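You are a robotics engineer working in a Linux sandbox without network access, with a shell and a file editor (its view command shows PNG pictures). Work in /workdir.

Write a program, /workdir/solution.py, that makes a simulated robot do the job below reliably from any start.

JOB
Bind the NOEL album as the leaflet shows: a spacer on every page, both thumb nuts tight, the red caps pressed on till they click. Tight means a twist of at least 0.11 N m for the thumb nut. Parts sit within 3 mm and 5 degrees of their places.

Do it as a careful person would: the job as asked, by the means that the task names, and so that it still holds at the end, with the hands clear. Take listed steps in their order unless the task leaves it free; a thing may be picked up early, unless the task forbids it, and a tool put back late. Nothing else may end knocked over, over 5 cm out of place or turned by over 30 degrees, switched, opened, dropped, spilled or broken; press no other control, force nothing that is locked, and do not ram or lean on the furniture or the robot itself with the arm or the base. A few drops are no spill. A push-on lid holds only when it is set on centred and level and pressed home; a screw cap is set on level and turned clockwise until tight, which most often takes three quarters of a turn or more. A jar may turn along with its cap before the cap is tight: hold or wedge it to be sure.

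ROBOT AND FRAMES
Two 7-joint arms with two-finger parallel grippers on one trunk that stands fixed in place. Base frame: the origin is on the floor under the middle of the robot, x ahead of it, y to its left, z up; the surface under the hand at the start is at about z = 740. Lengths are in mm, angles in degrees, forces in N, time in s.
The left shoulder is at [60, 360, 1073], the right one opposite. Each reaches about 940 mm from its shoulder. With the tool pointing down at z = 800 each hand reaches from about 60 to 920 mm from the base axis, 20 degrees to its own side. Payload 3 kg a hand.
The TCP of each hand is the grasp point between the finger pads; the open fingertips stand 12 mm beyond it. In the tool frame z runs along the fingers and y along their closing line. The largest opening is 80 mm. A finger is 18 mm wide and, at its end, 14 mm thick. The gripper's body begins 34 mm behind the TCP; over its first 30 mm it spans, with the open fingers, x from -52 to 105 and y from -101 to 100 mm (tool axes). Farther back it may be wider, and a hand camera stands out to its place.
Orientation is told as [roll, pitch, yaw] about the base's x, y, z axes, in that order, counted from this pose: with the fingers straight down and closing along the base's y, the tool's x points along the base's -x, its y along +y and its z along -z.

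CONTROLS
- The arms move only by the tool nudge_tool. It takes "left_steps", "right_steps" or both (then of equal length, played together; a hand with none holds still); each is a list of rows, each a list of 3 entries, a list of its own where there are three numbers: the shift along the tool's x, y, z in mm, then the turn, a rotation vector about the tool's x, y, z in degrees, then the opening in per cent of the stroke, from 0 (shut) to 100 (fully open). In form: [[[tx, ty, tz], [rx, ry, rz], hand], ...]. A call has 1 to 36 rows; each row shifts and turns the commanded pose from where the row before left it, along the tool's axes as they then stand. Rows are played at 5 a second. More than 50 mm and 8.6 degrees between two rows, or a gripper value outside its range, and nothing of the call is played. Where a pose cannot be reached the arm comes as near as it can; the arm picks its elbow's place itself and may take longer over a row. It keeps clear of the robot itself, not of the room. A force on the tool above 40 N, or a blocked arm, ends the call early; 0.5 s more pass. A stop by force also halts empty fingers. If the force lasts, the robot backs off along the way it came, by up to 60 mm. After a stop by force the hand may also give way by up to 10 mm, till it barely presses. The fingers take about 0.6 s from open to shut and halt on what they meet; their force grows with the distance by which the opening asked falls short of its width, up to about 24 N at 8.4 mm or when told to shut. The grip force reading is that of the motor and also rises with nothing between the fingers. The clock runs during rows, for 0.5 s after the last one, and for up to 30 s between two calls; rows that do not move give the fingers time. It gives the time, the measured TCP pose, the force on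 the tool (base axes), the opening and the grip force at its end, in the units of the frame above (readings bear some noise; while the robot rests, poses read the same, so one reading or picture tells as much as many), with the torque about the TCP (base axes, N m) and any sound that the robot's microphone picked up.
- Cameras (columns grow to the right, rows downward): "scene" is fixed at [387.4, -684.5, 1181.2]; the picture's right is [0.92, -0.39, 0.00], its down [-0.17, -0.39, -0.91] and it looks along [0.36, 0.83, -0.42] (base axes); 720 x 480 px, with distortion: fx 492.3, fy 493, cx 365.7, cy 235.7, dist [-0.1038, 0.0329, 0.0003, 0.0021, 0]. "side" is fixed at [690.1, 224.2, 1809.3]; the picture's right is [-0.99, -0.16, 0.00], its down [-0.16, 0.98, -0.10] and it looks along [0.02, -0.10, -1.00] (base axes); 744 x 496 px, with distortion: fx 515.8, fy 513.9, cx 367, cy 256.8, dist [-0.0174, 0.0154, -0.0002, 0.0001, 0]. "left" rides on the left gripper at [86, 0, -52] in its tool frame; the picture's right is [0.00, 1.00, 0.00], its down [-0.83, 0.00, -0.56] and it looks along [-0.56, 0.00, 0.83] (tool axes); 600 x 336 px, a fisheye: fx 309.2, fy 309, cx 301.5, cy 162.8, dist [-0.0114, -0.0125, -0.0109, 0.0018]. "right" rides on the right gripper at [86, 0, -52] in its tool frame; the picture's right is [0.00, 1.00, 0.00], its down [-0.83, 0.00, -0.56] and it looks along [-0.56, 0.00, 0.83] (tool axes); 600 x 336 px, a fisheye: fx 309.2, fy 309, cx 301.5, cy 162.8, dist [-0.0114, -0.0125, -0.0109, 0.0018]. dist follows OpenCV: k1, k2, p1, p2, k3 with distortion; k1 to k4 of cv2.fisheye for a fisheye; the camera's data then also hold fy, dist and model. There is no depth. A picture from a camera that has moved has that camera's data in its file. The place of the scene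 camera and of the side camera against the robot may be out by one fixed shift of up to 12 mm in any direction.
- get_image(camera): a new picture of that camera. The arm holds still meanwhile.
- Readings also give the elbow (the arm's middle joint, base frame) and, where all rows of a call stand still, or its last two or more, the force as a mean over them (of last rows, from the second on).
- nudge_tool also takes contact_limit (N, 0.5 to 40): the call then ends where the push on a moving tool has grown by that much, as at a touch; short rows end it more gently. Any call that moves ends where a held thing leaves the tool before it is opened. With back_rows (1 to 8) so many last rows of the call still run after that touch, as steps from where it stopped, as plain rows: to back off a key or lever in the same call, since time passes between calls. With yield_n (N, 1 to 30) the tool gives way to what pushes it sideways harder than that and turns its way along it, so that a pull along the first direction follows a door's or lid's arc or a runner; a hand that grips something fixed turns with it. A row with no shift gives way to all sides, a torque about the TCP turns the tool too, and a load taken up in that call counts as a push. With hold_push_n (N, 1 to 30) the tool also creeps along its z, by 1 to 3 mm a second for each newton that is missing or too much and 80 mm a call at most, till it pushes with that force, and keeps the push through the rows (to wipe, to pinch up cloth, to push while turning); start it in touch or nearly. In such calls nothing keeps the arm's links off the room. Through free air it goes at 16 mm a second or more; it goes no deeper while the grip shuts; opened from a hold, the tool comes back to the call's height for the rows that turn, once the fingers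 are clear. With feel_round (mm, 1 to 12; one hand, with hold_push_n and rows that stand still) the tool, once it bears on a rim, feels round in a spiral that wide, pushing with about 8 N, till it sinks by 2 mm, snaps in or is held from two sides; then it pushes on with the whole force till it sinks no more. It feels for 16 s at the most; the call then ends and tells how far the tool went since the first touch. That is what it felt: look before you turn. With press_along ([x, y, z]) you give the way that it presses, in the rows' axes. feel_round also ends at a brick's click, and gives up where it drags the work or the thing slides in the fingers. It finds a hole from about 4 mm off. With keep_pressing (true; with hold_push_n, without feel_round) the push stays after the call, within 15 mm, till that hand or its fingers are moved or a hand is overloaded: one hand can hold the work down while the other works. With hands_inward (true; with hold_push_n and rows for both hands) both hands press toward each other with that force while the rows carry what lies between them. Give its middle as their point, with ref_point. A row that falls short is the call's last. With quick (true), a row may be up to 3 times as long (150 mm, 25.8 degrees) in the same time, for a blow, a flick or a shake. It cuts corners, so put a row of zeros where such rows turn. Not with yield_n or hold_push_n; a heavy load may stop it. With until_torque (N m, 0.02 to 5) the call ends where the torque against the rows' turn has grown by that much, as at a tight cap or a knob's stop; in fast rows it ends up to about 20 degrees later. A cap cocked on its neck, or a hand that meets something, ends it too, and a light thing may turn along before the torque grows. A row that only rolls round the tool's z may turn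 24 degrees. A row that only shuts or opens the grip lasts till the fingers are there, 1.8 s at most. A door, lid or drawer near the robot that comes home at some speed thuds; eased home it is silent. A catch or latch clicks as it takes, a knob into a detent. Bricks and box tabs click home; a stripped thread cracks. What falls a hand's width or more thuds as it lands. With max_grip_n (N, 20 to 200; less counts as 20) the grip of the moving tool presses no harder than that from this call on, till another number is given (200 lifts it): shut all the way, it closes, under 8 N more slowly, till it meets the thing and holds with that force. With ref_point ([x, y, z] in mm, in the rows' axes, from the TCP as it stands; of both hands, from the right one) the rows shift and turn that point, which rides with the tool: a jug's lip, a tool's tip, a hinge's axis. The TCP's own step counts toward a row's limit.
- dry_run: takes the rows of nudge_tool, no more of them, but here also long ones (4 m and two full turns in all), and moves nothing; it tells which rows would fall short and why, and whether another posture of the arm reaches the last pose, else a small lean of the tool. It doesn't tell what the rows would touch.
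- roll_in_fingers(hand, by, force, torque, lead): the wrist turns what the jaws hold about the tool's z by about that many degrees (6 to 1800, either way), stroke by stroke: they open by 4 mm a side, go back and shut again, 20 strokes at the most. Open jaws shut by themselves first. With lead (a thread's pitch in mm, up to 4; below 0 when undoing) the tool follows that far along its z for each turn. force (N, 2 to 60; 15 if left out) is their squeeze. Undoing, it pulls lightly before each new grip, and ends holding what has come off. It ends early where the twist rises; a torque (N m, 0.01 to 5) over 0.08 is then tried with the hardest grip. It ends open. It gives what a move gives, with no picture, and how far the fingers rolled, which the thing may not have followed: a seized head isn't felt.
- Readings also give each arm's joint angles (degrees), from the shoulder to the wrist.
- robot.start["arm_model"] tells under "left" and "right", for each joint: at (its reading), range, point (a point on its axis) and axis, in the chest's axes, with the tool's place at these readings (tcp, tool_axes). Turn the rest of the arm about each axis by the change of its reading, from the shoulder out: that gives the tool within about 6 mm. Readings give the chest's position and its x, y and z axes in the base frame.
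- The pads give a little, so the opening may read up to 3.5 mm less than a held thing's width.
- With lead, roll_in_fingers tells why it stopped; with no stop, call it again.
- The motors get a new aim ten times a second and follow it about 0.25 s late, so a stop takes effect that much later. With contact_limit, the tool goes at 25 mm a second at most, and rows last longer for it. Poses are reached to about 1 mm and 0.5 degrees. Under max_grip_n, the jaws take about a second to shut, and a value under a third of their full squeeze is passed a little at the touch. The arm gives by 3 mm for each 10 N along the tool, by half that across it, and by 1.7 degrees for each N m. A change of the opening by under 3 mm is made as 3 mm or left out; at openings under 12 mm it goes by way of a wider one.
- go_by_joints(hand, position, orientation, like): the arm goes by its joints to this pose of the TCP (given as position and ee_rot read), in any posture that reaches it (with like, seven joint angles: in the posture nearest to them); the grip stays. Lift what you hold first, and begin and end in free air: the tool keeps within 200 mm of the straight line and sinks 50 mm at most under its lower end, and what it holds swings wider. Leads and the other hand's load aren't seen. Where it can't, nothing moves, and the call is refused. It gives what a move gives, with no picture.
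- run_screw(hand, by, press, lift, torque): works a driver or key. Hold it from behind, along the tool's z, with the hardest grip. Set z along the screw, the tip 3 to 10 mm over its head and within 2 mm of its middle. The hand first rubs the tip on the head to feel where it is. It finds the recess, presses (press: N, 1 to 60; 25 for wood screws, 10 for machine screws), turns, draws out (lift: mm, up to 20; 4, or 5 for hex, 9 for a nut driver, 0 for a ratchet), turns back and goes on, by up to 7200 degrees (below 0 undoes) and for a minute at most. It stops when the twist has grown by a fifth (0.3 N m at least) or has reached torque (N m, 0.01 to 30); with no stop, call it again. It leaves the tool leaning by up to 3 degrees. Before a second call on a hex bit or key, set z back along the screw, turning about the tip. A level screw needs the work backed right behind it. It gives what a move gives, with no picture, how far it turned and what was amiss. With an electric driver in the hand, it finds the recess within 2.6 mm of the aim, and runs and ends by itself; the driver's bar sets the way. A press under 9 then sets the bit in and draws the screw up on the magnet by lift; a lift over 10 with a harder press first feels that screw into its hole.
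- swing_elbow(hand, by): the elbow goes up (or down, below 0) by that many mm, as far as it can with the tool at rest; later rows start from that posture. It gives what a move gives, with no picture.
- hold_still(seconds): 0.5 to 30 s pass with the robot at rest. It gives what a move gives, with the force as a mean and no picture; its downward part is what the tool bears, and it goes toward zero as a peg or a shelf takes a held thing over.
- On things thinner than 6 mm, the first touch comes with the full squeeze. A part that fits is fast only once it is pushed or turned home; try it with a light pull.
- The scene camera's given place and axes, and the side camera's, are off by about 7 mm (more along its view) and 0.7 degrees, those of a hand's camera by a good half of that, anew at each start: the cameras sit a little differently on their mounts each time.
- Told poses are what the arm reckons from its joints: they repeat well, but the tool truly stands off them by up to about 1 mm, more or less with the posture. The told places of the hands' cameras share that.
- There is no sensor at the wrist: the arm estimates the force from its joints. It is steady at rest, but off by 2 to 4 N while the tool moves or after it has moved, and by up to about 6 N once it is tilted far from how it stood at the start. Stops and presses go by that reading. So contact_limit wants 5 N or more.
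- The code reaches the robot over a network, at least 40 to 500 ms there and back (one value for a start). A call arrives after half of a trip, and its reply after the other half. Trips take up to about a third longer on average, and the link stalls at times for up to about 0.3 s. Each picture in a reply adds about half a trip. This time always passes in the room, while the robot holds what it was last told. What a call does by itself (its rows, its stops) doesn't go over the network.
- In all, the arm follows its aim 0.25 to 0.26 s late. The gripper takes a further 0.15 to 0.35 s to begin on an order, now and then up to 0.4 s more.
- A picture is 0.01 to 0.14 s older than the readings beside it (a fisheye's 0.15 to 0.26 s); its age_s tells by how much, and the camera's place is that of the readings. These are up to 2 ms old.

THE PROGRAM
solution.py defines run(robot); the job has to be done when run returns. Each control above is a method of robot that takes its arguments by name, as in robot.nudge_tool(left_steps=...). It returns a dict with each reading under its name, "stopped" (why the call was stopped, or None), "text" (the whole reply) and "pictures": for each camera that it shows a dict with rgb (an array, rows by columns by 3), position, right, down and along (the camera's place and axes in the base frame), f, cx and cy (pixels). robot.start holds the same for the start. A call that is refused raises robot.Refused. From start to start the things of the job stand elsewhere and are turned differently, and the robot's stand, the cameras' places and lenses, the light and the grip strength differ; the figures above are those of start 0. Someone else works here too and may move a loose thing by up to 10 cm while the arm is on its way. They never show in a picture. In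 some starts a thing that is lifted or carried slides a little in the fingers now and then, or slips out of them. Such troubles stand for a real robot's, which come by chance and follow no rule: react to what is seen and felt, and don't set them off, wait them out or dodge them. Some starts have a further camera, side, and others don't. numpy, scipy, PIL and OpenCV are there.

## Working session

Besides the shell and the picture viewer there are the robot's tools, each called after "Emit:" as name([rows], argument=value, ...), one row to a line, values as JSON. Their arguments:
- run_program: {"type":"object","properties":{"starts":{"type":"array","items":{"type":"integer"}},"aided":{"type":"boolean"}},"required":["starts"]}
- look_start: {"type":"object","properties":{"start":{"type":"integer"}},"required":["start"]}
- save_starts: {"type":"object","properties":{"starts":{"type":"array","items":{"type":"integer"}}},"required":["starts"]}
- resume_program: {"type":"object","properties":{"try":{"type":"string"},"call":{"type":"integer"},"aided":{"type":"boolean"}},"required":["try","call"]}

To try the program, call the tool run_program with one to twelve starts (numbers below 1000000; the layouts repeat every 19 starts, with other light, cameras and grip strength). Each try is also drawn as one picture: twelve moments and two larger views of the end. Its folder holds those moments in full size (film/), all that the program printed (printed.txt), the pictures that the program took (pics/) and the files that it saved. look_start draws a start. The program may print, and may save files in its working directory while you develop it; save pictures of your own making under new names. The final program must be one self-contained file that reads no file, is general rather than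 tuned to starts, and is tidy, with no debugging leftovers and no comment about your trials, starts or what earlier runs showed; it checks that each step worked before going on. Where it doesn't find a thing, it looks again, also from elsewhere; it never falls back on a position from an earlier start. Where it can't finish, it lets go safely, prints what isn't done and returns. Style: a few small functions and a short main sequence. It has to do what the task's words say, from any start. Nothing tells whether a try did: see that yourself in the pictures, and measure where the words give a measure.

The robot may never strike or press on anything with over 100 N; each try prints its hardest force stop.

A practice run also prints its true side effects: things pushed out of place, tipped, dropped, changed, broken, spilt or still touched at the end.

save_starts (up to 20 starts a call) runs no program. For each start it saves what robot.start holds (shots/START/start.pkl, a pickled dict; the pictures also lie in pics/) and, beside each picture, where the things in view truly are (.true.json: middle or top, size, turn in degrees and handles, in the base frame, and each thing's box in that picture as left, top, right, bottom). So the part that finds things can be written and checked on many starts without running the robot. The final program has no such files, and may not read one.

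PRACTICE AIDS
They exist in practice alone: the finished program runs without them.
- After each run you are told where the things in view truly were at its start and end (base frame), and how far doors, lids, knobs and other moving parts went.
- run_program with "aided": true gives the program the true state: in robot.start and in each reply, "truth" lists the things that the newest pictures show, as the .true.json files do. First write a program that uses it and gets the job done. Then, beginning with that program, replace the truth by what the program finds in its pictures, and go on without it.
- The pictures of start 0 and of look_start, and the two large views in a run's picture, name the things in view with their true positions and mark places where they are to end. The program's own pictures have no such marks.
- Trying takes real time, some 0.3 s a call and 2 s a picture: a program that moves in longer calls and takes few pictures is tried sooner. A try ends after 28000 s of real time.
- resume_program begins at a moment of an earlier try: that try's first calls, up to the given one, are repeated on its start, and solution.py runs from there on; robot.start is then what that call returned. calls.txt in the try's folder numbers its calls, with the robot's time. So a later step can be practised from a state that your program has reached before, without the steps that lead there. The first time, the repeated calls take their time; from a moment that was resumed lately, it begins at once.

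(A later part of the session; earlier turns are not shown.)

```bash
cd /workdir && cat src/d_measure.py src/e_plan.py
```

```text
# ------------------------------------------------------------------ close looks

def measure_flat(view, part, bench):
    """The pose of a loose flat part in a close picture, or None if it is not about where it was."""
    model = edges_of(part)
    pose, agreed = fit(view, model, part.pose, (6, 6, 0, 0, 0, 3), (5, 5, 2, 0.5, 0.5, 3))
    if agreed < 0.62 or part.fallen:
        guesses = [part.pose @ shift(z=z) @ spin(roll) for z in (-6, 0, 6) for roll in (-7, 0, 7)] + [bench.resting(part, pose)]
        tilted = [fit(view, model, guess, (6, 6, 0, 0, 0, 3), (5, 5, 4, 5, 3, 3)) for guess in guesses]
        pose, agreed = max(tilted + [(pose, agreed)], key=lambda result: result[1])
    return pose if agreed > 0.5 else None


def end_on(hand, knob):
    """A tool pose from which the camera looks at one end of a lying nut or cap, if it can at the mouth."""
    toward = yaw_of(knob.pose @ spin(y=-90))
    poses = [frame(knob.centre + [0, 0, 38], toward + turn) @ DOWN for turn in (0, 25, -25, 180)]
    return hand.leaning(next(pose for pose in poses if abs(hand.twist(pose)) <= 156))


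def hole_doubt(view, knob, pose):
    """How far the end that faces the camera disagrees with the pose: only the mouth has a dark hole."""
    eye = view.eye(pose)
    image, _, _ = view.plan(pose @ shift(z=knob.height * (eye[2] > 0)), (5, 5), 0.25)
    radius = norm(np.indices(image.shape[:2]) - 20, axis=0) / 4
    grey = image.sum(2)
    dark = np.clip((0.9 - np.percentile(grey[radius < 2.5], 20) / np.median(grey[radius > 3.8])) / 0.35, 0, 1)
    return abs(dark - (eye[2] < 0)) * min(1.0, 2 * abs(eye[2]) / norm(eye))


def measure_knob(view, knob, bench):
    """The pose of a nut or cap in a close picture, or None if it is not about where it was."""
    model, centre, results = edges_of(knob), knob.centre, []
    spots = [point for point, red in bench.knob_spots([view], [knob]) if red == (knob in bench.caps)]
    floors = {bench.floor(centre + offset)[2] for offset in ring((0, 0), 14, 0, 8)[:, :3]}
    yaw = yaw_of(knob.pose @ spin(y=-90 * round(tilt_of(knob.pose) / 90)))
    for tilt, turns in ((0, [0]), (180, [0]), (90, range(0, 360, 20))):
        reach, doubt = ((0, 12, 12, 0, 0, 0), (0.7, 8, 8, 10, 0.1, 0.1)) if tilt == 90 else ((12, 12, 0, 0, 0, 0), (8, 8, 0.7, 0.1, 0.1, 0.1))
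        for floor, turn in itertools.product(floors, turns):
            pose, agreed = fit(view, model, knob.posed((*centre[:2], floor), yaw + turn, tilt), reach, doubt)
            middle = carry(pose, [0, 0, knob.height / 2])
            if bench.inside(middle) > -2 if floor == BOARD_TOP else bench.inside(middle) < -3.5:
                unseen = all(norm(middle[:2] - spot[:2]) > 14 for spot in spots)
                results.append((agreed - 0.3 * hole_doubt(view, knob, pose) - unseen * (0.3 if tilt else 0.15), pose))
        if any(score > 0.6 for score, _ in results):
            break
    score, pose = max(results, key=lambda result: result[0], default=(0, None))
    return pose if score > 0.4 else None


def measure_held_flat(view, part, held):
    """The pose of a flat part in the fingers, where it may have swivelled."""
    pivot = shift(inv(held)[0, 3])
    model = lambda eye: edges_of(part)(carry(pivot, eye)) - np.r_[pivot[:3, 3], 0, 0, 0]
    pose, agreed = fit(view, model, view.tool @ held @ pivot, (3, 1.5, 1.5, 0, 6, 0), (3, 1, 1.5, 1, 4, 1))
    return pose @ inv(pivot), agreed


def measure_held_knob(view, knob, held):
    return fit(view, edges_of(knob), view.tool @ held, (2, 2, 0, 0, 0, 0), (2, 2, 0.02, 0.1, 0.1, 0.1))


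def measure_seated(view, part):
    """The pose of a flat part that should lie in its seat."""
    if part.pattern is not None:
        return trace(view, part, part.pose, 6, 3)
    return fit(view, edges_of(part), part.pose, (2, 2, 3, 0, 0, 0), (2, 2, 2, 0.5, 0.5, 0.5))


# ------------------------------------------------------------------ choosing grips and places

SPARE = 12.0  # the fingers open this much wider than a part before they take it


def gap(ground, tool, part):
    """How far a hand that is about to grip the part stands above the things under it."""
    points = carry(tool, underside(part.width, part.width + SPARE))
    return (points[:, 2] - ground(points)).min()


@functools.cache
def flat_grips(part, final):
    """Tool poses in a flat part's frame, handiest first. A final grip keeps the holes in view."""
    long = part.ends[1] > 50
    if final:
        best, spots = (46, range(22, 53, 6)) if long else (0, [0])
    else:
        best, spots = part.middle, range(part.ends[0] + 12, part.ends[1] - 11, 6)
    grips = []
    for x, flip, roll, pitch, lap in itertools.product(spots, (0,) if final else (0, 180), (0, 1.5, -1.5, 3, -3, 4.5, -4.5),
                                                       (0, 5, -5), (2.5, 1, -0.8)):
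        sink = part.thick + lap + part.half * abs(np.sin(np.radians(roll)))
        cost = abs(x - best) / 15 + abs(roll) + abs(pitch) / 4 + (2.5 - lap) ** 2 / 2 + flip / 1000
        grips.append((cost, shift(x, 0, -sink) @ spin(roll, pitch) @ spin(z=flip) @ shift(z=FINGER) @ DOWN))
    return [grip for _, grip in sorted(grips, key=lambda g: g[0])]


@functools.cache
def knob_grips(knob, tilt, final):
    """Tool poses in the frame of a nut or cap that stands at a tilt, handiest first."""
    grips, middle = [], shift(z=knob.height / 2)
    if tilt:
        for lean, flip, depth in itertools.product((38, 32, 25), (0, 180), (2.5, 1)):
            pose = middle @ spin(y=lean - tilt) @ spin(z=flip) @ shift(z=FINGER - depth) @ DOWN
            grips.append((-lean / 10 - depth, pose))
    else:
        pitches, asides = ((0, -4, -8, 4, 8), [0]) if final else ((0, 5, -5, 12, -12, 20), (0, 3, -3, 5.5, -5.5))
        for yaw, pitch, aside, tips in itertools.product(range(0, 360, 15), pitches, asides, (2.5, 3.5, 5.5, 7)):
            if tips <= knob.height - 5:
                pose = spin(z=yaw) @ shift(z=tips) @ spin(y=pitch) @ shift(aside, 0, FINGER) @ DOWN
                grips.append((abs(pitch) / 5 + abs(aside) + (tips - 2.5) ** 2 / 2, pose))
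    return [grip for _, grip in sorted(grips, key=lambda g: g[0])]


def grips_for(part, pose, final):
    if isinstance(part, Flat):
        return flat_grips(part, final)
    tilt = 90 * round(tilt_of(pose) / 90)
    return [] if tilt and final else knob_grips(part, tilt, final)


def serves(hand, ground, part, tool, leeway=0.0):
    return hand.can(tool, leeway) and gap(ground, tool, part) >= 0.6 - leeway


def final_grip(hand, ground, part, pose, seats):
    """The handiest grip with which a hand can take a part from a pose to at least a third of its seats."""
    for grip in grips_for(part, pose, True):
        if serves(hand, ground, part, pose @ grip) and np.mean([hand.can(seat @ grip) for seat in seats]) > 0.3:
            return grip
    return None


def flat_stands(bench, part):
    """Poses in which a flat part lies firmly on the row of spacers and their rests, or else on the board."""
    ground = bench.ground([part], 0)
    taken = zone(bench.known([part] + bench.row + [spacer for spacer in bench.spacers if spacer not in bench.bound]), 5)
    local = np.array(list(itertools.product(np.arange(*part.ends, 2.0), np.arange(-part.half, part.half + 1, 2.0), [0])))
    level = frame((0, 0, 0), yaw_of(bench.back.pose))
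    spots = [rest.centre + level[:3, 0] * along for along in sorted(range(-30, 30, 5), key=abs) for rest in bench.row]
    for spot in spots + bench.free_spots(part):
        pose = shift(*spot[:2]) @ level @ shift(-part.middle)
        points = carry(pose, local)
        heights = ground(points)
        bearing = local[heights > heights.max() - 1.5] - [part.middle, 0, 0]
        margin = [min(20, np.ptp(part.ends) / 15), 6] if part.photo is None else [20, 6]
        if (bearing[:, :2].min(0) <= np.negative(margin)).all() and (bearing[:, :2].max(0) >= margin).all() and not taken(points).any():
            pose = shift(z=heights.max() + part.thick) @ pose
            yield pose, [pose]


def knob_stands(bench, knob):
    """Free places for a nut or cap: how it will stand there, and the poses in which it may be let go.

    One that lies or stands on its head is let go leaning, so that it tips over by a quarter turn in all."""
    tilt = 90 * round(tilt_of(knob.pose) / 90)
    yaws = yaw_of(knob.pose @ spin(y=-tilt)) + np.array(sorted(range(-180, 180, 15), key=abs))
    for spot in bench.free_spots(knob):
        yield knob.posed(spot, yaws[0], max(0, tilt - 90)), [knob.posed(spot, yaw, max(0, tilt - 62)) for yaw in yaws]


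def relay_plan(bench, hands, binder, part, seats):
    """A hand, its grip, the pose to let go in and the pose that the part then takes.

    From there the binding hand can take the part to one of its seats; with no seats, any free place will do."""
    ground, holders = bench.ground([part]), []
    for hand in hands:
        grips = (grip for grip in grips_for(part, part.pose, False) if serves(hand, ground, part, part.pose @ grip))
        holders += [(hand, grip) for grip in itertools.islice(grips, 40)]
    stands = (flat_stands if isinstance(part, Flat) else knob_stands)(bench, part)
    for stand, releases in itertools.islice(stands, 250 if holders else 0):
        reaching = [(hand, grip) for hand, grip in holders if hand.slack(stand @ DOWN) > -30]
        if reaching and (not seats or final_grip(binder, ground, part, stand, seats) is not None):
            for (hand, grip), release in itertools.product(reaching, releases):
                if serves(hand, ground, part, release @ grip):
                    return hand, grip, release, stand
    return None


def easiest_seat(hand, ground, knob, seats, grip):
    """Of seats that differ only in their turn, the one that leaves the hand most room."""
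    def ease(seat):
        tool = seat @ grip
        return min(hand.slack(tool), 9) - abs(hand.twist(tool)) / 100 - 50 * (abs(hand.twist(tool)) > 150) + 5 * min(gap(ground, tool, knob), 0)
    return max(seats, key=ease)


def screwing_axis(hand, seat):
    """The seat of a nut, leant as little toward a distant shoulder as the nut's play allows."""
    tool = seat @ shift(z=15) @ DOWN
    return hand.leaning(tool, seat[:3, 3], 1.5) @ inv(tool) @ seat


def longest_stroke(hand, axis, grip):
    """The longest clockwise stroke that a hand can make with a grip on a nut: its angle and the nut's pose at its start."""
    def fine(yaw):
        tool = axis @ spin(z=-yaw) @ grip
        return hand.can(tool, 1) and abs(hand.twist(tool)) < 150

    yaws = max((list(yaws) for good, yaws in itertools.groupby(np.arange(0, 720, 7.5), fine) if good), key=len, default=[0])
    return min(270, yaws[-1] - yaws[0]), axis @ spin(z=-yaws[0])
```

```bash
cd /workdir && cat src/f_job.py
```

```text
# ------------------------------------------------------------------ the job

class Job:
    def __init__(self, robot):
        self.robot = robot
        self.hands = [Hand(robot, "left"), Hand(robot, "right")]
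        self.hand = self.binder = self.bench = self.load = self.held = None
        self.level = 0.0

    def use(self, hand):
        """Let one hand work, with the other out of its way."""
        for other in self.hands:
            if other is not hand:
                other.park()
        self.hand, hand.parked = hand, False
        return hand

    def go(self, goal):
        """Travel to a tool pose, just high enough to clear everything on the way."""
        hand, points = self.hand, underside(0, 80)
        if isinstance(self.load, Flat):
            points = np.vstack([points, carry(self.held, outline(self.load.ends, self.load.half, 0.1, -self.load.thick)[:, :3])])
        ground, need = self.bench.ground([self.load], 9), BOARD_TOP + 24 + FINGER
        for pose in hand.path(hand.pose, goal, 12):
            there = carry(pose, points)
            need = max(need, pose[2, 3] + (ground(there) - there[:, 2]).max() + 10)
        hand.travel(goal, need)

    # ---- finding things

    def overview(self, hand, along, across=-20):
        """A picture of the board from above."""
        spot = carry(self.bench.board.pose, [along, across, 255])
        self.use(hand).travel(frame(spot, 180) @ spin(y=25) @ DOWN, 900)
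        return hand.look()

    def survey(self):
        """Calibrate both cameras and find all parts."""
        pictures = self.robot.start["pictures"]
        bench = self.bench = Bench(find_board([hand.view(pictures[hand.name]) for hand in self.hands]))
        views = []
        for hand in self.hands[::-1]:
            yaw = calibrate(self.use(hand), bench.board.pose @ shift(-150 * hand.side, -35))
            bench.board.pose = frame(bench.board.pose[:3, 3], yaw)
            views += [self.overview(hand, -along * hand.side) for along in (340, 110)]
        doubt = (9, 9, 0.2, 0.05, 0.05, 0.3)
        rough, _ = fit(views[1], edges_of(bench.board), bench.board.pose, (21, 21, 0, 0, 0, 0), doubt)
        bench.move_board(refine(views, edges_of(bench.board), rough, doubt)[0])
        bench.find_flats(views, bench.flats, [yaw % 180])
        bench.note_rests()
        bench.find_knobs(views, bench.knobs)
        for part in bench.flats:
            self.locate(part)
        self.find_posts()

    def follow_board(self):
        """The board is loose: see where it has slid to."""
        board = self.bench.board
        view = self.overview(self.hand, -300 * self.hand.side)
        pose, agreed = fit(view, edges_of(board), board.pose, (15, 15, 0, 0, 0, 2), (9, 9, 0.2, 0.05, 0.05, 1))
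        if agreed > 0.5:
            self.bench.move_board(pose)

    def locate(self, part, near=None):
        """Search for a part whose place is not known: first near a point, then all over."""
        bench = self.bench
        rounds = [[(along, across) for along in alongs] for alongs, across in
                  (((300, 80, -80, -300), -20), ((380, 200, 20, -160, -340), -70), ((340, 130, -130, -340), 30))]
        if near is not None:
            along = np.clip(carry(inv(bench.board.pose), near)[0], -360, 360)
            rounds.insert(0, [(along - 35, -20), (along + 35, -20)])
        for spots in rounds:
            if part.pose is not None:
                return
            views = []
            for along, across in spots:
                side = np.sign(carry(bench.board.pose, [along, 0, 0])[1] + 120 * self.hand.side)
                views.append(self.overview(self.hands[int(side < 0)], along, across))
            (bench.find_flats if isinstance(part, Flat) else bench.find_knobs)(views, [part])
        if part.pose is None:
            raise Trouble(f"the {part.name} was not found")

    def find_posts(self):
        """Measure the back cover from close by; the hand that reaches its posts best will bind."""
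        back = self.bench.back
        ends = [back.pose, back.pose @ shift(2 * back.middle) @ spin(z=180)]
        for end in sorted(ends, key=lambda pose: -pose[:3, 0] @ self.bench.board.pose[:3, 0]):
            goal = end @ shift(50, 0, 65) @ DOWN
            self.binder = self.use(max(self.hands, key=lambda hand: hand.slack(goal)))
            self.binder.travel(self.binder.leaning(goal), 840)
            view = self.binder.look()
            pose, agreed = fit(view, edges_of(back), end, (6, 6, 0, 0, 0, 1.5), (5, 5, 2, 0.3, 0.3, 2))
            if min(agreed, refine([view], lambda eye: post_edges(eye, 2), pose, [0.3] * 6)[1]) > 0.4:
                back.pose = levelled(pose)
                return
        raise Trouble("the posts were not found")

    def inspect(self, part, grip):
        """Look at a loose part from just above a grip. Tells whether it lies about as was thought."""
        hand, before = self.hand, part.pose
        hand.opening = part.width + SPARE if isinstance(part, Flat) else 45
        lying = isinstance(part, Knob) and abs(part.pose[2, 2]) < 0.5
        self.go(end_on(hand, part) if lying else hand.leaning(shift(z=30) @ part.pose @ grip))
        view = hand.look()
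        part.pose = (measure_flat if isinstance(part, Flat) else measure_knob)(view, part, self.bench)
        if part.pose is None:
            self.bench.barren.append(before[:3, 3])
            self.locate(part, before[:3, 3])
            return False
        if part is self.bench.cover:
            part.pattern = tints(view, part, part.pose)
        change = six_of(inv(before) @ part.pose)
        return norm(change[:3]) < 7 and norm(change[3:]) < 8 and serves(hand, self.bench.ground([part]), part, part.pose @ grip, 1)

    # ---- moving things

    def pick(self, part, grip):
        hand, bench, goal = self.hand, self.bench, part.pose @ grip
        hand.opening = part.width + SPARE
        hand.move(shift(z=15) @ goal, pace=15, rest=1)
        bare = isinstance(part, Flat) and goal[2, 3] - FINGER < BOARD_TOP + 1.5
        if not (hand.feel(shift(z=-3) @ goal, 5, pace=2) if bare else hand.feel(goal)):
            hand.settle([0, 0, 0], goal[:3, 3], 0.7)
        elif hand.pose[2, 3] < goal[2, 3] + 1.5:
            hand.lift(0.5)
        else:
            bench.note_bump(hand.pose, hand.width)
            raise Trouble(f"the fingers met something beside the {part.name}")
        hand.grip(0)
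        if not hand.holds(part):
            raise Trouble(f"the fingers missed the {part.name}")
        self.load, self.held, part.fallen, bench.bumps = part, inv(hand.pose) @ part.pose, False, []
        if isinstance(part, Knob):
            self.check_load(hand.look())
        hand.lift(22)
        if isinstance(part, Flat):
            self.check_load(hand.look())

    def check_load(self, view):
        """Measure how the part sits in the fingers."""
        hand, part = self.hand, self.load
        if not hand.holds(part):
            raise Trouble(f"the {part.name} is not in the fingers")
        pose, agreed = (measure_held_flat if isinstance(part, Flat) else measure_held_knob)(view, part, self.held)
        if agreed < 0.4:
            raise Trouble(f"the {part.name} sits badly in the fingers")
        self.held = inv(hand.pose) @ pose

    def release(self, rise=30):
        self.hand.grip(self.load.width + SPARE - 2)
        self.load = None
        self.hand.lift(rise)

    def put(self, pose, stand):
        """Set the load down in a pose, from which it comes to stand in another."""
        hand = self.hand
        self.go(hand.leaning(shift(z=14) @ pose @ inv(self.held)))
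        with contextlib.suppress(Trouble):
            self.check_load(hand.look())
        hand.feel(shift(z=0.4) @ hand.leaning(pose @ inv(self.held)), 6)
        self.load.pose = stand
        self.release()

    def relay(self, part, seats):
        """Bring a part to a better place, if there is a way to. It stays if it is not where it was thought."""
        hands = sorted(self.hands, key=lambda hand: -hand.slack(shift(*part.centre) @ DOWN))
        plan = relay_plan(self.bench, hands, self.binder, part, seats)
        if plan:
            hand, grip, release, stand = plan
            self.use(hand)
            if self.inspect(part, grip):
                self.pick(part, grip)
                self.put(release, stand)
        return plan is not None

    def make_room(self, part):
        """Move the nut or cap that is most in the way of a part, or else the part itself."""
        bench = self.bench
        busy = bench.busy([])
        knobs = [knob for knob in bench.known(bench.flats + bench.rests + bench.bound)
                 if busy(knob.centre) or norm(knob.centre - part.centre) < 45]
        if bench.bumps:
            bench.bumps = []
        elif not any(self.relay(knob, []) for knob in sorted(knobs, key=lambda knob: norm(knob.centre - part.centre))):
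            raise Trouble(f"there is no way to take the {part.name}")

    def fetch(self, part, seats):
        """Get a part into the binding hand, held so that it can go to one of its seats."""
        for _ in range(12):
            self.locate(part)
            if isinstance(part, Flat) and part.middle == 0 and part.pose[:3, 0] @ seats[0][:3, 0] < 0:
                part.pose = part.pose @ spin(z=180)
            grip = final_grip(self.binder, self.bench.ground([part]), part, part.pose, seats)
            if grip is not None:
                self.use(self.binder)
                if self.inspect(part, grip):
                    return self.pick(part, grip)
            elif not self.relay(part, seats):
                self.make_room(part)
        raise Trouble(f"the {part.name} could not be fetched")

    # ---- mishaps

    def let_go(self):
        """Put back what the hand still holds and get it clear. Gives the part that it has lost, if any."""
        hand, part = self.hand, self.load
        if part and hand.holds(part):
            hand.grip(0)
        if part and hand.holds(part):
            return self.put(part.pose, part.pose)
        if part:
            self.load, part.pose, part.fallen = None, None, True
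        hand.grip(max(hand.opening, hand.width + 10))
        hand.lift(30)
        return part

    def recover(self):
        spot = self.hand.pose[:3, 3]
        lost = self.let_go()
        self.follow_board()
        self.bench.barren = []
        if lost:
            self.locate(lost, spot)

    def attempt(self, action, *args):
        """Carry out a step, again if it goes wrong. Tells whether it was done."""
        for tries in range(8):
            try:
                if tries:
                    self.recover()
                action(*args)
                return True
            except (Trouble, self.robot.Refused) as trouble:
                print("Mishap:", trouble)
        return False

    def stand_clear(self):
        with contextlib.suppress(Trouble, self.robot.Refused):
            self.let_go()
            self.hand.park()

    # ---- binding

    def aim(self, pose, lowest):
        """The tool pose that holds the load in a pose, leant enough to go on down to the lowest one."""
        tool = self.hand.leaning(lowest @ inv(self.held), lowest[:3, 3])
        return self.hand.leaning(shift(*pose[:3, 3] - lowest[:3, 3]) @ tool, pose[:3, 3])

    def follow_album(self, view, base):
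        """The album has play in its jig: see where the posts or the front cover now are."""
        bench, view = self.bench, copy.copy(view)
        view.clear = view.clear.copy()
        if self.load:
            view.hide(self.hand.pose @ self.held, *self.load.extent)
        for part in set(bench.bound) & {bench.label, *bench.knobs}:
            view.hide(part.pose, *part.extent)
        for reach in (5, 14):
            if base is bench.cover:
                pose, agreed = trace(view, base, base.pose, reach + 1)
            else:
                posts = functools.partial(post_edges, bottom=self.level + 1)
                pose, agreed = fit(view, posts, base.pose, (reach, reach, 0, 0, 0, 0), (4, 4, 0.7, 0.05, 0.05, 0.4))
            if agreed > 0.35:
                return bench.move_album(levelled(pose) @ inv(base.pose))
        raise Trouble("the album is not where it was")

    def hover(self, base, seat, over, aside):
        """Sight the load and the pins from aside, then hold it just over them. The poses are in the base's frame."""
        hand = self.hand
        self.go(self.aim(base.pose @ shift(*aside) @ over, base.pose @ seat))
        view = hand.look()
        self.check_load(view)
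        self.follow_album(view, base)
        goal = self.aim(base.pose @ shift(z=2.5) @ over, base.pose @ seat)
        hand.move(goal, pace=12, rest=2)
        hand.settle(self.held[:3, 3], (goal @ self.held)[:3, 3])

    def thread(self, part, base, seat, tips, aside):
        """Lower a flat part over two pins of the base. The seat and the pins' tips are in the base's frame."""
        hand, over = self.hand, shift(z=tips + part.thick - seat[2, 3]) @ seat
        for _ in range(4):
            self.hover(base, seat, over, aside)
            hand.feel(shift(z=-6.5) @ hand.pose, 6, pace=2)
            self.check_load(hand.look())
            if (inv(base.pose @ over) @ hand.pose @ self.held)[2, 3] < -2.2:
                break
            hand.lift(10)
        else:
            raise Trouble(f"the {part.name} did not go onto its pins")
        goal = self.aim(base.pose @ seat, base.pose @ seat)
        goal = shift(z=max(0.6, 1.0 - gap(self.bench.ground([part], 0.5), goal, part))) @ goal
        if goal[2, 3] < hand.pose[2, 3] - 1:
            hand.feel(goal, 10, pace=5, rest=0)
        part.pose = base.pose @ seat
        self.release(35)
        pose, agreed = measure_seated(hand.look(), part)
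        if agreed < 0.35 or pose[2, 3] > part.pose[2, 3] + 2:
            raise Trouble(f"the {part.name} does not lie in its seat")
        self.bench.bound.append(part)
        if part is self.bench.cover:
            part.pose = levelled(pose)

    def stack(self, part):
        """Put a page, a spacer or the front cover on the posts."""
        back, seat = self.bench.back, shift(z=self.level + part.thick)
        self.fetch(part, [back.pose @ seat])
        self.thread(part, back, seat, POST, (24, 0, 6))
        self.level += part.thick

    def label(self):
        """Put the label on the front cover's brads."""
        label, cover = self.bench.label, self.bench.cover
        seat = shift(np.mean(BRADS), 0, label.thick)
        self.fetch(label, [cover.pose @ seat])
        self.thread(label, cover, seat, BRAD, (30, 0, 25))

    def set_on(self, knob, seat, tip):
        """Bring the nut or cap in the fingers down until it touches its pin. The seat is in the front cover's frame."""
        hand, held = self.hand, self.held
        away = -22 * (seat @ inv(held))[:2, 0]
        self.hover(self.bench.cover, seat, shift(z=tip - seat[2, 3]) @ seat, (*away, 12))
        self.check_load(hand.look())
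        if norm((self.held - held)[:3, 3]) > 0.9:
            raise Trouble(f"the {knob.name} slid in the fingers")
        hand.feel(shift(z=-8) @ hand.pose, 5, pace=1.5)

    def leave(self, knob, tip):
        """Take the nut or cap in the fingers as part of the album, if it has gone over the tip of its pin."""
        pose = self.hand.pose @ self.held
        if pose[2, 3] > self.bench.cover.pose[2, 3] + tip - 0.3:
            raise Trouble(f"the {knob.name} did not go onto its pin")
        knob.pose = levelled(pose)
        self.bench.bound.append(knob)
        self.hand.grip(knob.width + SPARE - 2)
        self.load = None

    def gauge(self, knob, spot):
        """How high a nut or cap stands over its seat at a spot of the front cover."""
        bench, hand = self.bench, self.use(self.binder)
        if norm((hand.pose - knob.pose)[:3, 3]) > 50:
            hand.opening = 30
            self.go(hand.leaning(bench.cover.pose @ frame(spot) @ shift(z=45) @ DOWN))
        for _ in range(2):
            view = hand.look()
            self.follow_album(view, bench.cover)
            seat = bench.cover.pose @ frame(spot)
            pose, agreed = fit(view, edges_of(knob), seat @ shift(z=2.5), (0, 0, 3, 0, 0, 0), (0.3, 0.3, 3, 0.1, 0.1, 0.1))
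            if agreed > 0.4:
                knob.pose = shift(z=max(0, pose[2, 3] - seat[2, 3])) @ seat
                return pose[2, 3] - seat[2, 3]
            hand.lift(20)
        bench.bound.remove(knob)
        knob.fallen = True
        raise Trouble(f"the {knob.name} is not on its pin")

    def start_nut(self, nut, spot):
        """Set a thumb nut on the post at a spot of the front cover and give it its first turn."""
        hand, cover = self.binder, self.bench.cover
        axis = screwing_axis(hand, cover.pose @ frame(spot))
        self.fetch(nut, [axis @ spin(z=yaw) for yaw in range(0, 360, 15)])
        angle, start = longest_stroke(hand, axis, inv(self.held))
        seat = inv(cover.pose) @ start
        self.set_on(nut, seat, STUD)
        hand.screw(cover.pose @ seat, angle, 0.25)
        self.leave(nut, STUD)

    def regrip(self, nut, spot):
        """Take a nut that is on its post anew. Gives its height, its axis and the angle that the hand can turn."""
        hand, cover = self.binder, self.bench.cover
        axis = screwing_axis(hand, cover.pose @ frame(spot))
        grips = [shift(z=3) @ spin(y=pitch) @ shift(z=FINGER) @ DOWN for pitch in (0, -4, -8)]
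        angle, start, grip = max(((*longest_stroke(hand, axis, grip), grip) for grip in grips), key=lambda plan: plan[0])
        start = inv(cover.pose) @ start
        hand.move(shift(z=(nut.pose - axis)[2, 3]) @ cover.pose @ start @ grip, pace=10, rest=2)
        height = self.gauge(nut, spot)
        hand.settle([0, 0, 0], (shift(z=max(height, 0)) @ cover.pose @ start @ grip)[:3, 3])
        hand.grip(0)
        return height, cover.pose @ start, angle

    def screw(self, nut, spot):
        """Screw a thumb nut down until it stalls twice running, or the fingers only slip on it."""
        hand, stalls, slipped = self.binder, 0, 0
        if nut not in self.bench.bound:
            self.start_nut(nut, spot)
        else:
            self.gauge(nut, spot)
        for _ in range(30):
            height, axis, angle = self.regrip(nut, spot)
            down = height < 0.8
            stall = hand.screw(axis, angle, 0.17 if down else 0.25)
            hand.grip(nut.width + SPARE - 2)
            stalls = stalls + 1 if down and stall is not None and stall < 60 else 0
            slipped += down * (angle if stall is None else stall)
            if stalls == 2 or slipped > 900:
                hand.lift(30)
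                return self.follow_board()
        raise Trouble("the thumb nut does not get tight")

    def press(self, cap, spot):
        """Press a cap onto the brad at a spot of the front cover until it clicks."""
        hand, cover, clicks = self.binder, self.bench.cover, self.binder.clicks
        seats = [frame(spot, yaw) for yaw in range(0, 360, 10)]
        if cap not in self.bench.bound:
            self.fetch(cap, [cover.pose @ seat for seat in seats])
            seat = easiest_seat(hand, self.bench.ground([cap]), cap, [cover.pose @ seat for seat in seats], inv(self.held))
            self.set_on(cap, inv(cover.pose) @ seat, BRAD)
            hand.push(28)
            self.leave(cap, BRAD)
            hand.lift(20)
        for tries in range(4):
            if self.gauge(cap, spot) < 0.9 and (hand.clicks > clicks or tries > 1):
                return
            self.tap(cap, spot)
        raise Trouble("the cap does not click home")

    def tap(self, cap, spot):
        """Press on the top of a cap with the fingers shut."""
        hand, tips = self.use(self.binder), shift(z=cap.height + FINGER) @ DOWN
        seats = [cap.pose @ spin(z=yaw) for yaw in range(0, 360, 10)]
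        goal = hand.leaning(easiest_seat(hand, self.bench.ground(), cap, seats, tips) @ tips, cap.centre)
        hand.opening = 0
        hand.travel(shift(z=4) @ goal, goal[2, 3] + 8)
        hand.feel(shift(z=-3) @ goal, 5, pace=1.5)
        hand.push(30)
        hand.lift(12)
        hand.grip(30)


def run(robot):
    job = Job(robot)
    surveyed, bench = job.attempt(job.survey), job.bench
    spacers = sorted(bench.spacers, key=lambda spacer: -job.binder.side * spacer.centre[1]) if surveyed else bench.spacers
    steps = [(part, job.stack, part) for part in [*itertools.chain(*zip(bench.pages, spacers)), bench.cover]]
    steps += [(nut, job.screw, nut, (0, y, 0)) for nut, y in zip(bench.nuts, (-PITCH, PITCH))]
    steps += [(bench.label, job.label)]
    steps += [(cap, job.press, cap, (x, 0, bench.label.thick)) for cap, x in zip(bench.caps, BRADS)]
    while surveyed and steps and job.attempt(*steps[0][1:]):
        steps.pop(0)
    job.stand_clear()
    print("Not done: " + ", ".join(part.name for part, *_ in steps) if steps else "The album is bound.")
```

```bash
cd /workdir && cat src/z_dev.py ed.py t1.py t2.py t3.py states.py src/x3.py dv.py; ls runs | tail -20
```

```text
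# ---- development harness
import pickle, time, traceback, sys
np.set_printoptions(precision=2, suppress=True, linewidth=200)
DEV = dict(n=0, calls=0, t0=time.time(), job=None)
def desc(T): return None if T is None else np.r_[T[:3, 3], lean_and_yaw(T)[0][:2], lean_and_yaw(T)[1]]
import builtins
def log(*a):
    with open('log.txt', 'a') as f: builtins.print(f"[{DEV['calls']}]", *a, file=f)
def print(*a): log(*a); builtins.print(f"[{DEV['calls']}]", *[str(x)[:300] for x in a])
class Proxy:
    def __init__(s, robot): s._r = robot; s.start = robot.start; s.Refused = robot.Refused
    def __getattr__(s, name):
        f = getattr(s._r, name)
        def call(**k):
            r = f(**k); DEV['calls'] += 1; DEV['time'] = r.get('time', DEV.get('time'))
            if r.get('stopped'): log('  stop', str(r['stopped'])[:110])
            for line in r['text'].splitlines():
                if any(w in line.lower() for w in ('sound', 'click', 'thud', 'crack', 'heard')): log('  SOUND', line[:150])
            return r
        return call
_look = Hand.look
def look(h):
    v = _look(h); DEV['n'] += 1; who = sys._getframe(1).f_code.co_name
    job = DEV['job']
    if who != 'calibrate':
        pickle.dump(dict(lens=v.lens, camera=v.camera, tool=v.tool, width=h.width, held=job and job.held, load=job and job.load and job.load.name,
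                         poses=job and job.bench and [(p.name, p.pose) for p in job.bench.flats + job.bench.knobs + [job.bench.board]]), open(f"{DEV['n']:03d}_{who}.pkl", 'wb'))
    return v
Hand.look = look
_fit = fit
def fit(view, model, pose, reach, doubt):
    r = _fit(view, model, pose, reach, doubt); who = sys._getframe(1).f_code.co_name
    if who not in ('find_flats', 'measure_knob', '<listcomp>', '<genexpr>') and not DEV.get('quiet'): log(f"  #{DEV['n']} {who}", six_of(inv(pose) @ r[0]), round(r[1], 2))
    return r
_trace = trace
def trace(view, part, pose, *a):
    r = _trace(view, part, pose, *a); log(f"  #{DEV['n']} trace", six_of(inv(pose) @ r[0])[[0, 1, 2, 5]], round(float(r[1]), 2)); return r
def freeze(job):
    def enc(o):
        if isinstance(o, (Job, Bench, Hand, Flat, Knob)):
            if id(o) not in ids:
                ids[id(o)] = len(ids); table[ids[id(o)]] = (type(o).__name__, {k: enc(v) for k, v in vars(o).items() if k not in ('robot', 'reply')})
            return ('@', ids[id(o)])
        if isinstance(o, list): return [enc(x) for x in o]
        return o
    ids, table = {}, {}
    enc(job); pickle.dump((table, DEV['n']), open(f"state_{DEV['calls']}.pkl", 'wb'))
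def thaw(robot):
    import base64, zlib
    states = pickle.loads(zlib.decompress(base64.b64decode(STATES)))
    miss = lambda st: min(norm(carry(d['pose'], CAMERA) - (robot.start['pictures'][d['name']]['position'] if d['name'] in robot.start['pictures'] else 9999)) if 'left_position' not in robot.start else norm(d['pose'][:3, 3] - robot.start[d['name'] + '_position']) + abs(st[2] - robot.start['time']) for c, d in st[1][0].values() if c == 'Hand')
    path, (table, DEV['n']), _ = min(states, key=miss); DEV['calls'] = int(path.split('_')[-1][:-4]); log('thaw', path, list(robot.start)[:5])
    objs = {i: object.__new__(globals()[c]) for i, (c, _) in table.items()}
    def dec(o):
        if isinstance(o, tuple) and len(o) == 2 and isinstance(o[0], str) and o[0] == '@': return objs[o[1]]
        if isinstance(o, list): return [dec(x) for x in o]
        return o
    for i, (c, d) in table.items():
        vars(objs[i]).update({k: dec(v) for k, v in d.items()})
        if c in ('Job', 'Hand'): objs[i].robot = robot
        if c == 'Hand': vars(objs[i]).setdefault('bias', np.zeros(3)); vars(objs[i]).setdefault('clicks', 0)
        if c == 'Bench': vars(objs[i]).setdefault('bumps', [])
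    DEV['job'] = objs[0]
    return objs[0]
_mk = measure_knob
def measure_knob(view, knob, bench):
    r = _mk(view, knob, bench); log(f"  #{DEV['n']} knob", desc(r), 'was', knob.pose[:3, 3]); return r
def traced(name, state=False):
    f = getattr(Job, name)
    def g(job, *a, **k):
        DEV['job'] = job
        if state: freeze(job)
        log(name, *[x.name for x in a if hasattr(x, 'name')], *([job.hand.name] if job.hand else []), f"t={DEV.get('time')} real={time.time() - DEV['t0']:.0f}" if state else '')
        return f(job, *a, **k)
    setattr(Job, name, g)
for _n in ('survey', 'stack', 'screw', 'press', 'label', 'finish'):
    if hasattr(Job, _n): traced(_n, True)
def _wrap(cls, name, show):
    f = getattr(cls, name)
    def g(o, *a, **k):
        r = f(o, *a, **k); log('  ' + name, *show(o, r, *a)); return r
    setattr(cls, name, g)
_wrap(Hand, 'screw', lambda h, r, axis, angle, t: (angle, t, 'stall', r and round(r), 'F', h.force))
_wrap(Hand, 'push', lambda h, r, f: (h.pose[:3, 3], 'F', h.force, 'clicks', h.clicks))
_wrap(Job, 'gauge', lambda j, r, *a: (round(r, 2),))
_wrap(Job, 'set_on', lambda j, r, *a: (six_of(inv(j.bench.cover.pose @ frame(a[1][:3, 3])) @ j.hand.pose @ j.held)[:3],))
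_wrap(Job, 'follow_board', lambda j, r: (desc(j.bench.board.pose),))
_locate = Job.locate
def locate(job, part, near=None):
    lost = part.pose is None; _locate(job, part, near)
    if lost: log('  located', part.name, desc(part.pose), 'near', near)
Job.locate = locate
DROP = dict(p=0.0, left=0)
_go = Job.go
def go(job, goal):
    h = job.hand
    if job.load is None or DROP['left'] <= 0 or RNG.random() > DROP['p']: return _go(job, goal)
    DROP['left'] -= 1; play = h.play
    def broken(poses, **o):
        poses = [h.pose] + list(poses); k = int(RNG.integers(1, len(poses)))
        sixes = [six_of(inv(a) @ b).round(3).tolist() for a, b in zip(poses, poses[1:])][:k + 1][:36]
        h.read(h.robot.nudge_tool(**{h.name + '_steps': [[s[:3], s[3:], 0 if i < k - 1 else min(100, (job.load.width + 6) / 0.8)] for i, s in enumerate(sixes)]}))
        del h.play; h.grip(min(80, job.load.width + 8)); h.grip(0); log('  INJECTED DROP', job.load.name, 'row', k, 'of', len(poses), desc(h.pose @ job.held))
        raise Trouble('injected drop')
    h.play = broken
    _go(job, goal)
Job.go = go
for _n in ('pick', 'put', 'thread', 'recover', 'tap'):
    if hasattr(Job, _n): traced(_n)
_run = run
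def run(robot):
    global RNG
    RNG = np.random.default_rng(int(abs(robot.start.get('left_position', [1, 1])[1]) * 1000))
    try:
        (globals().get('experiment') or _run)(Proxy(robot))
    except Exception:
        log(traceback.format_exc()); builtins.print(traceback.format_exc()[-400:])
    if DEV['job']: freeze(DEV['job'])
    log('END', DEV.get('time'), round(time.time() - DEV['t0']))
def sub(path, old, new, count=1):
    path='/workdir/src/'+path; s=open(path).read(); assert old in s, (path, old[:60]); open(path,'w').write(s.replace(old,new,count))
def swap(path, start, end, new):
    path='/workdir/src/'+path; s=open(path).read(); a=s.index(start); b=s.index(end,a+1) if end else len(s); open(path,'w').write(s[:a]+new+s[b:])
exec(open('lib.py').read())
def rec(run,n): return pickle.load(open(glob.glob(f'runs/{run}/{n:03d}_*.pkl')[0],'rb'))
def vw(r): return View(r['lens'],r['camera'],r['tool'],r['width'])
nut=Knob('thumb nut',8.5,12); cap=Knob('cap',7,9); back,pages,spacers,cover,label=make_kit()
def thaw_file(path):
    table,_=pickle.load(open(glob.glob(path)[0],'rb')); objs={i:object.__new__(globals()[c]) for i,(c,_) in table.items()}
    def dec(o):
        if isinstance(o,tuple) and len(o)==2 and isinstance(o[0],str) and o[0]=='@': return objs[o[1]]
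        return [dec(x) for x in o] if isinstance(o,list) else o
    for i,(c,d) in table.items(): vars(objs[i]).update({k:dec(v) for k,v in d.items()})
    return objs[0]
def last(run): return thaw_file(sorted(glob.glob(f'runs/{run}/state_*.pkl'),key=lambda f:int(f.split('_')[-1][:-4]))[-1])
exec(open('t1.py').read())
import json
def truth(s):
    out={}
    for f in glob.glob(f'shots/{s%19}/pics/*.true.json'):
        for t in json.load(open(f))['things']:
            if t['name'] in('thumb nut','brad cap'): out[tuple(t['centre'])]=(t['name']=='brad cap',t['tilt'])
    return out
def bench_of(r):
    P=r['poses']; b=Bench(P[-1][1])
    for p,(n,T) in zip(b.flats+b.knobs,P): p.pose=T
    return b
exec(open('t2.py').read())
def rings(image):
    gx, gy = np.gradient(cv2.GaussianBlur(np.log(image + 15), (0, 0), 0.9), axis=(0, 1))
    total = 0
    for a in np.linspace(0, np.pi, 12, endpoint=False):
        way = np.array([np.cos(a), np.sin(a)],np.float32)
        strength = np.maximum(norm(gx * way[0] + gy * way[1], axis=2) - norm(gy * way[0] - gx * way[1], axis=2), 0)
        strength = strength / (strength + K)
        for sign in (-1, 1):
            total = total + np.max([np.roll(strength, np.round(sign * r * way).astype(int), (0, 1)) for r in (6.5,7.5,8.5)], 0)
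    return cv2.GaussianBlur(total / 24,(0,0),0.8)
K=0.015
rows=[]
for run in sorted(glob.glob('runs/015_*')+glob.glob('runs/009_*')):
    s=int(run.split('start')[1]); fs=sorted(glob.glob(run+'/*overview.pkl'))[:2]
    if s==2: continue
    b=thaw_file(sorted(glob.glob(run+'/state_*.pkl'),key=lambda f:int(f.split('_')[-1][:-4]))[1 if s!=6 else 2]).bench
    T=truth(s); taken=zone(b.known(b.knobs),3); out=[]
    for f in fs:
        v=load(f); c=v.onto([v.lens['cx'],v.lens['cy']],746)
        im,valid,pts=v.plan(frame((c[0],c[1],754)),(260,300),1.0); R=rings(im)
        col=cv2.GaussianBlur(np.log(im+10),(0,0),2.5)
        ok=ndimage.minimum_filter(valid,9)&~taken(pts)
        for i,j in np.argwhere((R==ndimage.maximum_filter(R,13))&ok&(R>0.2)):
            p=pts[i,j]
            if b.near(p):
                d=min((norm(p[:2]-np.array(t)[:2]),t) for t in T)
                out.append((R[i,j],d[0]<9,d[1] if d[0]<9 else None,col[i,j,0]-col[i,j,1],col[i,j,0]-col[i,j,2],p[:2].round(),norm(p[:2]-c[:2])))
    print(run[5:],end=' ')
    for t in T:
        m=[o for o in out if o[2]==t]
        print(('cap' if T[t][0] else 'nut')+('L' if T[t][1]>20 else '')+('t' if t[2]<749 else 'b'), ' '.join('%.2f(%.2f,%.2f)'%(o[0],o[3],o[4]) for o in sorted(m,key=lambda o:-o[0])[:1]),end=' | ')
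    print('FALSE',' '.join('%.2f(%.2f,%.2f)%s'%(o[0],o[3],o[4],o[5].astype(int)) for o in sorted([o for o in out if not o[1]],key=lambda o:-o[0])[:2]))
# states.py run_dir:call ...  -> src/y_states.py
exec(open('/workdir/t1.py').read())
import zlib,base64
out=[]
for a in sys.argv[1:]:
    run,call=a.split(':'); path=f'runs/{run}/state_{call}.pkl'; st=pickle.load(open(path,'rb'))
    t=[float(l.split()[1]) for l in open(f'runs/{run}/calls.txt') if l.split()[0]==call][0]
    for c,d in st[0].values():
        if c=='Flat' and d['name']=='front cover' and d.get('pattern') is None:
            R=[pickle.load(open(f,'rb')) for f in sorted(glob.glob(f'runs/{run}/[0-9]*.pkl'))]
            i=[k for k,r in enumerate(R) if r['load']=='front cover']
            if i:
                r=R[i[0]-1]; v=vw(r); P,_=fit(v,edges_of(cover),dict(r['poses'])['front cover'],(6,6,0,0,0,3),(5,5,2,.5,.5,3)); d['pattern']=tints(v,cover,P)
    out.append((path,st,t))
open('src/y_states.py','w').write('STATES=%r\n'%base64.b64encode(zlib.compress(pickle.dumps(out))))
_play=Hand.play
def play(h,poses,**o):
    r=_play(h,poses,**o)
    if sys._getframe(1).f_code.co_name=='push': log('     ',h.pose[:3,3],h.force)
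    return r
Hand.play=play
def experiment(robot):
    global PUSH
    job=thaw(robot); b=job.bench; job.follow_board()
    job.attempt(job.label)
    job.attempt(job.press,b.caps[0],(BRADS[0],0,2))
    PUSH=3
    job.attempt(job.press,b.caps[1],(BRADS[1],0,2))
    job.attempt(job.screw,b.nuts[1],(0,PITCH,0))
    job.stand_clear()
import pickle,time,sys,glob
exec(open('/workdir/src/a_geom.py').read()); exec(open('/workdir/src/b_vision.py').read())
np.set_printoptions(precision=2,suppress=True,linewidth=170)
def load(f):
    r=pickle.load(open(glob.glob(f)[0],'rb')); return View(r['lens'],r['camera'],r['tool'],r['width'])
def bright(v): return (np.clip(v.rgb/np.percentile(v.rgb,98),0,1)**0.7*255).astype(np.uint8)
def draw(v,pairs=(),s=2):
    im=cv2.resize(bright(v),None,fx=s,fy=s,interpolation=cv2.INTER_CUBIC)
    for model,pose in pairs:
        for u in v.project(carry(pose,model(v.eye(pose))[:,:3])): cv2.circle(im,tuple(((u+0.5)*s-0.5).round().astype(int)),1,(255,0,255),-1)
    return im
def desc(T): return np.r_[T[:3,3],lean_and_yaw(T)[0][:2],lean_and_yaw(T)[1]]
def sheet(ims,cols,out='/workdir/v/a.png',names=None):
    ims=[np.ascontiguousarray(i) for i in ims]
    for i,n in zip(ims,names or []): cv2.putText(i,n,(5,14),0,0.5,(255,255,0),1)
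    h=max(i.shape[0] for i in ims); w=max(i.shape[1] for i in ims)
    ims=[cv2.copyMakeBorder(i,0,h-i.shape[0],0,w-i.shape[1],0) for i in ims]
    while len(ims)%cols: ims.append(ims[0]*0)
    cv2.imwrite(out,np.vstack([np.hstack(ims[i:i+cols]) for i in range(0,len(ims),cols)])[...,::-1])
if __name__=='__main__':
    run,cols,s=sys.argv[1],int(sys.argv[2]),float(sys.argv[3])
    fs=[glob.glob(f'/workdir/runs/{run}*/{int(n):03d}_*.pkl')[0] for n in sys.argv[4:]]
    sheet([draw(load(f),(),s) for f in fs],cols,names=[f.split('/')[-1][:-4] for f in fs])
009_start3
009_start5
009_start9
010_start1
011_start1
012_start1
013_start1
014_start1
015_start0
015_start11
015_start13
015_start15
015_start16
015_start17
015_start2
015_start4
015_start5
015_start6
015_start7
015_start9
```

```bash
cd /workdir && grep -v "fit_flat" runs/015_start16/log.txt | cut -c1-170 | head -70; cat lib.py
```

```text
[0] survey t=None real=0
[30]   #14 survey [-8.74 -0.65 -0.29  0.01  0.   -0.21] 0.96
[32]   #15 find_posts [ 0.85  1.35 -1.85 -0.11 -0.17  0.13] 0.77
[32] stack page L left t=63.4 real=75
[34]   #16 measure_flat [ 0.88  0.79 -1.34  0.05 -0.3  -0.02] 0.83
[34] pick page L left 
[39]   #17 measure_held_flat [ 0.34  0.04 -0.07  0.28 -0.46  0.15] 0.73
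[39] thread page L back cover left 
[41]   #18 measure_held_flat [-0.09 -0.03 -0.14  0.12  0.26 -0.02] 0.72
[41]   #18 follow_album [ 0.02  0.24  0.27 -0.    0.    0.01] 0.73
[48]   #19 measure_held_flat [ 0.11 -0.05  0.16  0.29 -0.27  0.17] 0.72
[52]   #20 measure_seated [-0.19  0.41  0.96  0.04 -0.24 -0.36] 0.74
[52] stack spacer left t=91.7 real=104
[54]   #21 measure_flat [-0.24 -0.07 -0.66 -0.03 -0.14  0.04] 0.95
[54] pick spacer left 
[59]   #22 measure_held_flat [ 1.01  0.71 -0.26  0.02  0.1  -0.05] 0.84
[59] thread spacer back cover left 
[61]   #23 measure_held_flat [-0.16  0.03 -0.14 -0.    0.02 -0.07] 0.84
[61]   #23 follow_album [-0.52  0.01  0.07 -0.    0.    0.05] 0.69
[68]   #24 measure_held_flat [ 0.06 -0.06  0.05 -0.03  0.28  0.06] 0.74
[72]   #25 measure_seated [-0.15 -0.39  0.48  0.02 -0.32 -0.01] 0.65
[72] stack page E left t=118.4 real=142
[75]   #26 measure_flat [ 2.77  0.12 -0.32 -0.06  0.18  0.02] 0.89
[75] pick page E right 
[81]   #27 measure_held_flat [-0.   -0.39  0.1   0.63  0.19 -0.05] 0.72
[81] put right 
[83]   #28 measure_held_flat [ 0.    0.02  0.01 -0.26 -0.11  0.09] 0.74
[89]   #29 measure_flat [-1.35  1.2  -0.83 -0.14 -0.03  0.3 ] 0.78
[91]   #30 measure_flat [ 0.27  0.26  0.11 -0.05 -0.36 -0.07] 0.8
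[91] pick page E left 
[96]   #31 measure_held_flat [ 0.2   0.67 -0.26 -0.16 -0.1  -0.14] 0.74
[96] thread page E back cover left 
[98]   #32 measure_held_flat [ 0.06  0.03 -0.14  0.14  0.11  0.04] 0.74
[98]   #32 follow_album [ 0.1   0.44  0.15  0.    0.   -0.01] 0.61
[101]   #33 measure_held_flat [-0.01  0.03  0.13 -0.05 -0.22  0.  ] 0.72
[105]   #34 measure_seated [ 0.43  0.06  4.37 -0.2   0.87  0.01] 0.77
[105] Mishap: the page E does not lie in its seat
[105] recover left 
[109]   #35 follow_board [ 0.08  2.28 -0.31  0.01 -0.03  0.29] 0.96
[109]   follow_board [752.37  35.7  746.     0.     0.   -89.71]
[109] stack page E left t=180.8 real=207
[111]   #36 measure_flat [ 0.56 -1.5   4.42 -0.22  0.59 -0.22] 0.76
[111] pick page E left 
[116]   #37 measure_held_flat [-0.19  0.01  0.06 -0.11  0.66 -0.15] 0.72
[116] thread page E back cover left 
[118]   #38 measure_held_flat [ 0.05  0.07 -0.06  0.17 -0.05  0.11] 0.73
[118]   #38 follow_album [-0.02  0.14 -0.26 -0.    0.   -0.  ] 0.73
[121]   #39 measure_held_flat [-0.03  0.01  0.1  -0.23  0.03 -0.  ] 0.71
[125]   #40 measure_seated [-0.09  0.43  4.7  -0.13  0.68 -0.03] 0.77
[125] Mishap: the page E does not lie in its seat
[125] recover left 
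[129]   #41 follow_board [ 0.07 -0.2  -0.32  0.01 -0.03 -0.  ] 0.96
[129]   follow_board [752.16  35.63 746.     0.     0.   -89.72]
[129] stack page E left t=211.4 real=246
[131]   #42 measure_flat [-0.14  0.68  4.46 -0.13  0.7  -0.02] 0.77
[131] pick page E left 
[136]   #43 measure_held_flat [-0.48  0.23  0.28 -0.16  0.54  0.05] 0.73
[136] thread page E back cover left 
[138]   #44 measure_held_flat [ 0.11 -0.   -0.08  0.09 -0.   -0.04] 0.72
[138]   #44 follow_album [-0.3  -0.25  0.24  0.    0.    0.01] 0.64
[145]   #45 measure_held_flat [-0.09 -0.01  0.05 -0.02  0.06  0.09] 0.71
[149]   #46 measure_seated [-0.13  0.58  4.51 -0.14  0.75 -0.24] 0.77
[149] Mishap: the page E does not lie in its seat
[149] recover left 
[153]   #47 follow_board [-0.03  0.26 -0.38  0.01 -0.05 -0.01] 0.95
[153]   follow_board [752.42  35.66 746.     0.     0.   -89.73]
[153] stack page E left t=246.6 real=290
[155]   #48 measure_flat [ 0.36  0.49  4.38 -0.12  0.66 -0.21] 0.76
[155] pick page E left 
[161]   #49 measure_held_flat [-0.01  0.13 -0.07 -0.2   0.53 -0.27] 0.73
import pickle,time,glob,sys
for f in sorted(glob.glob('/workdir/src/[a-h]_*.py')): exec(open(f).read())
_src=open('/workdir/dv.py').read()
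exec(_src[_src.index('np.set_print'):_src.index("if __name__")])
class Rb: start=pickle.load(open('/workdir/shots/0/start.pkl','rb'))
def nominal(y0):
    job=Job(Rb); b=job.bench=Bench(frame((750,y0,746),-90)); job.binder=job.hand=job.hands[0]
    b.back.pose=frame((810,y0+104,748),-90)
    for p,(x,v) in zip(b.pages+[b.cover],[(840,285),(840,-275),(750,270),(750,-260),(655,250)]): p.pose=frame((x,y0+v,756),-90)@shift(-p.middle)
    for p,v in zip(b.spacers,(90,30,-30,-90)): p.pose=frame((680,y0+v,757),-90)
    b.label.pose=frame((655,y0-205,755),-90); b.note_rests(); return job,b
```

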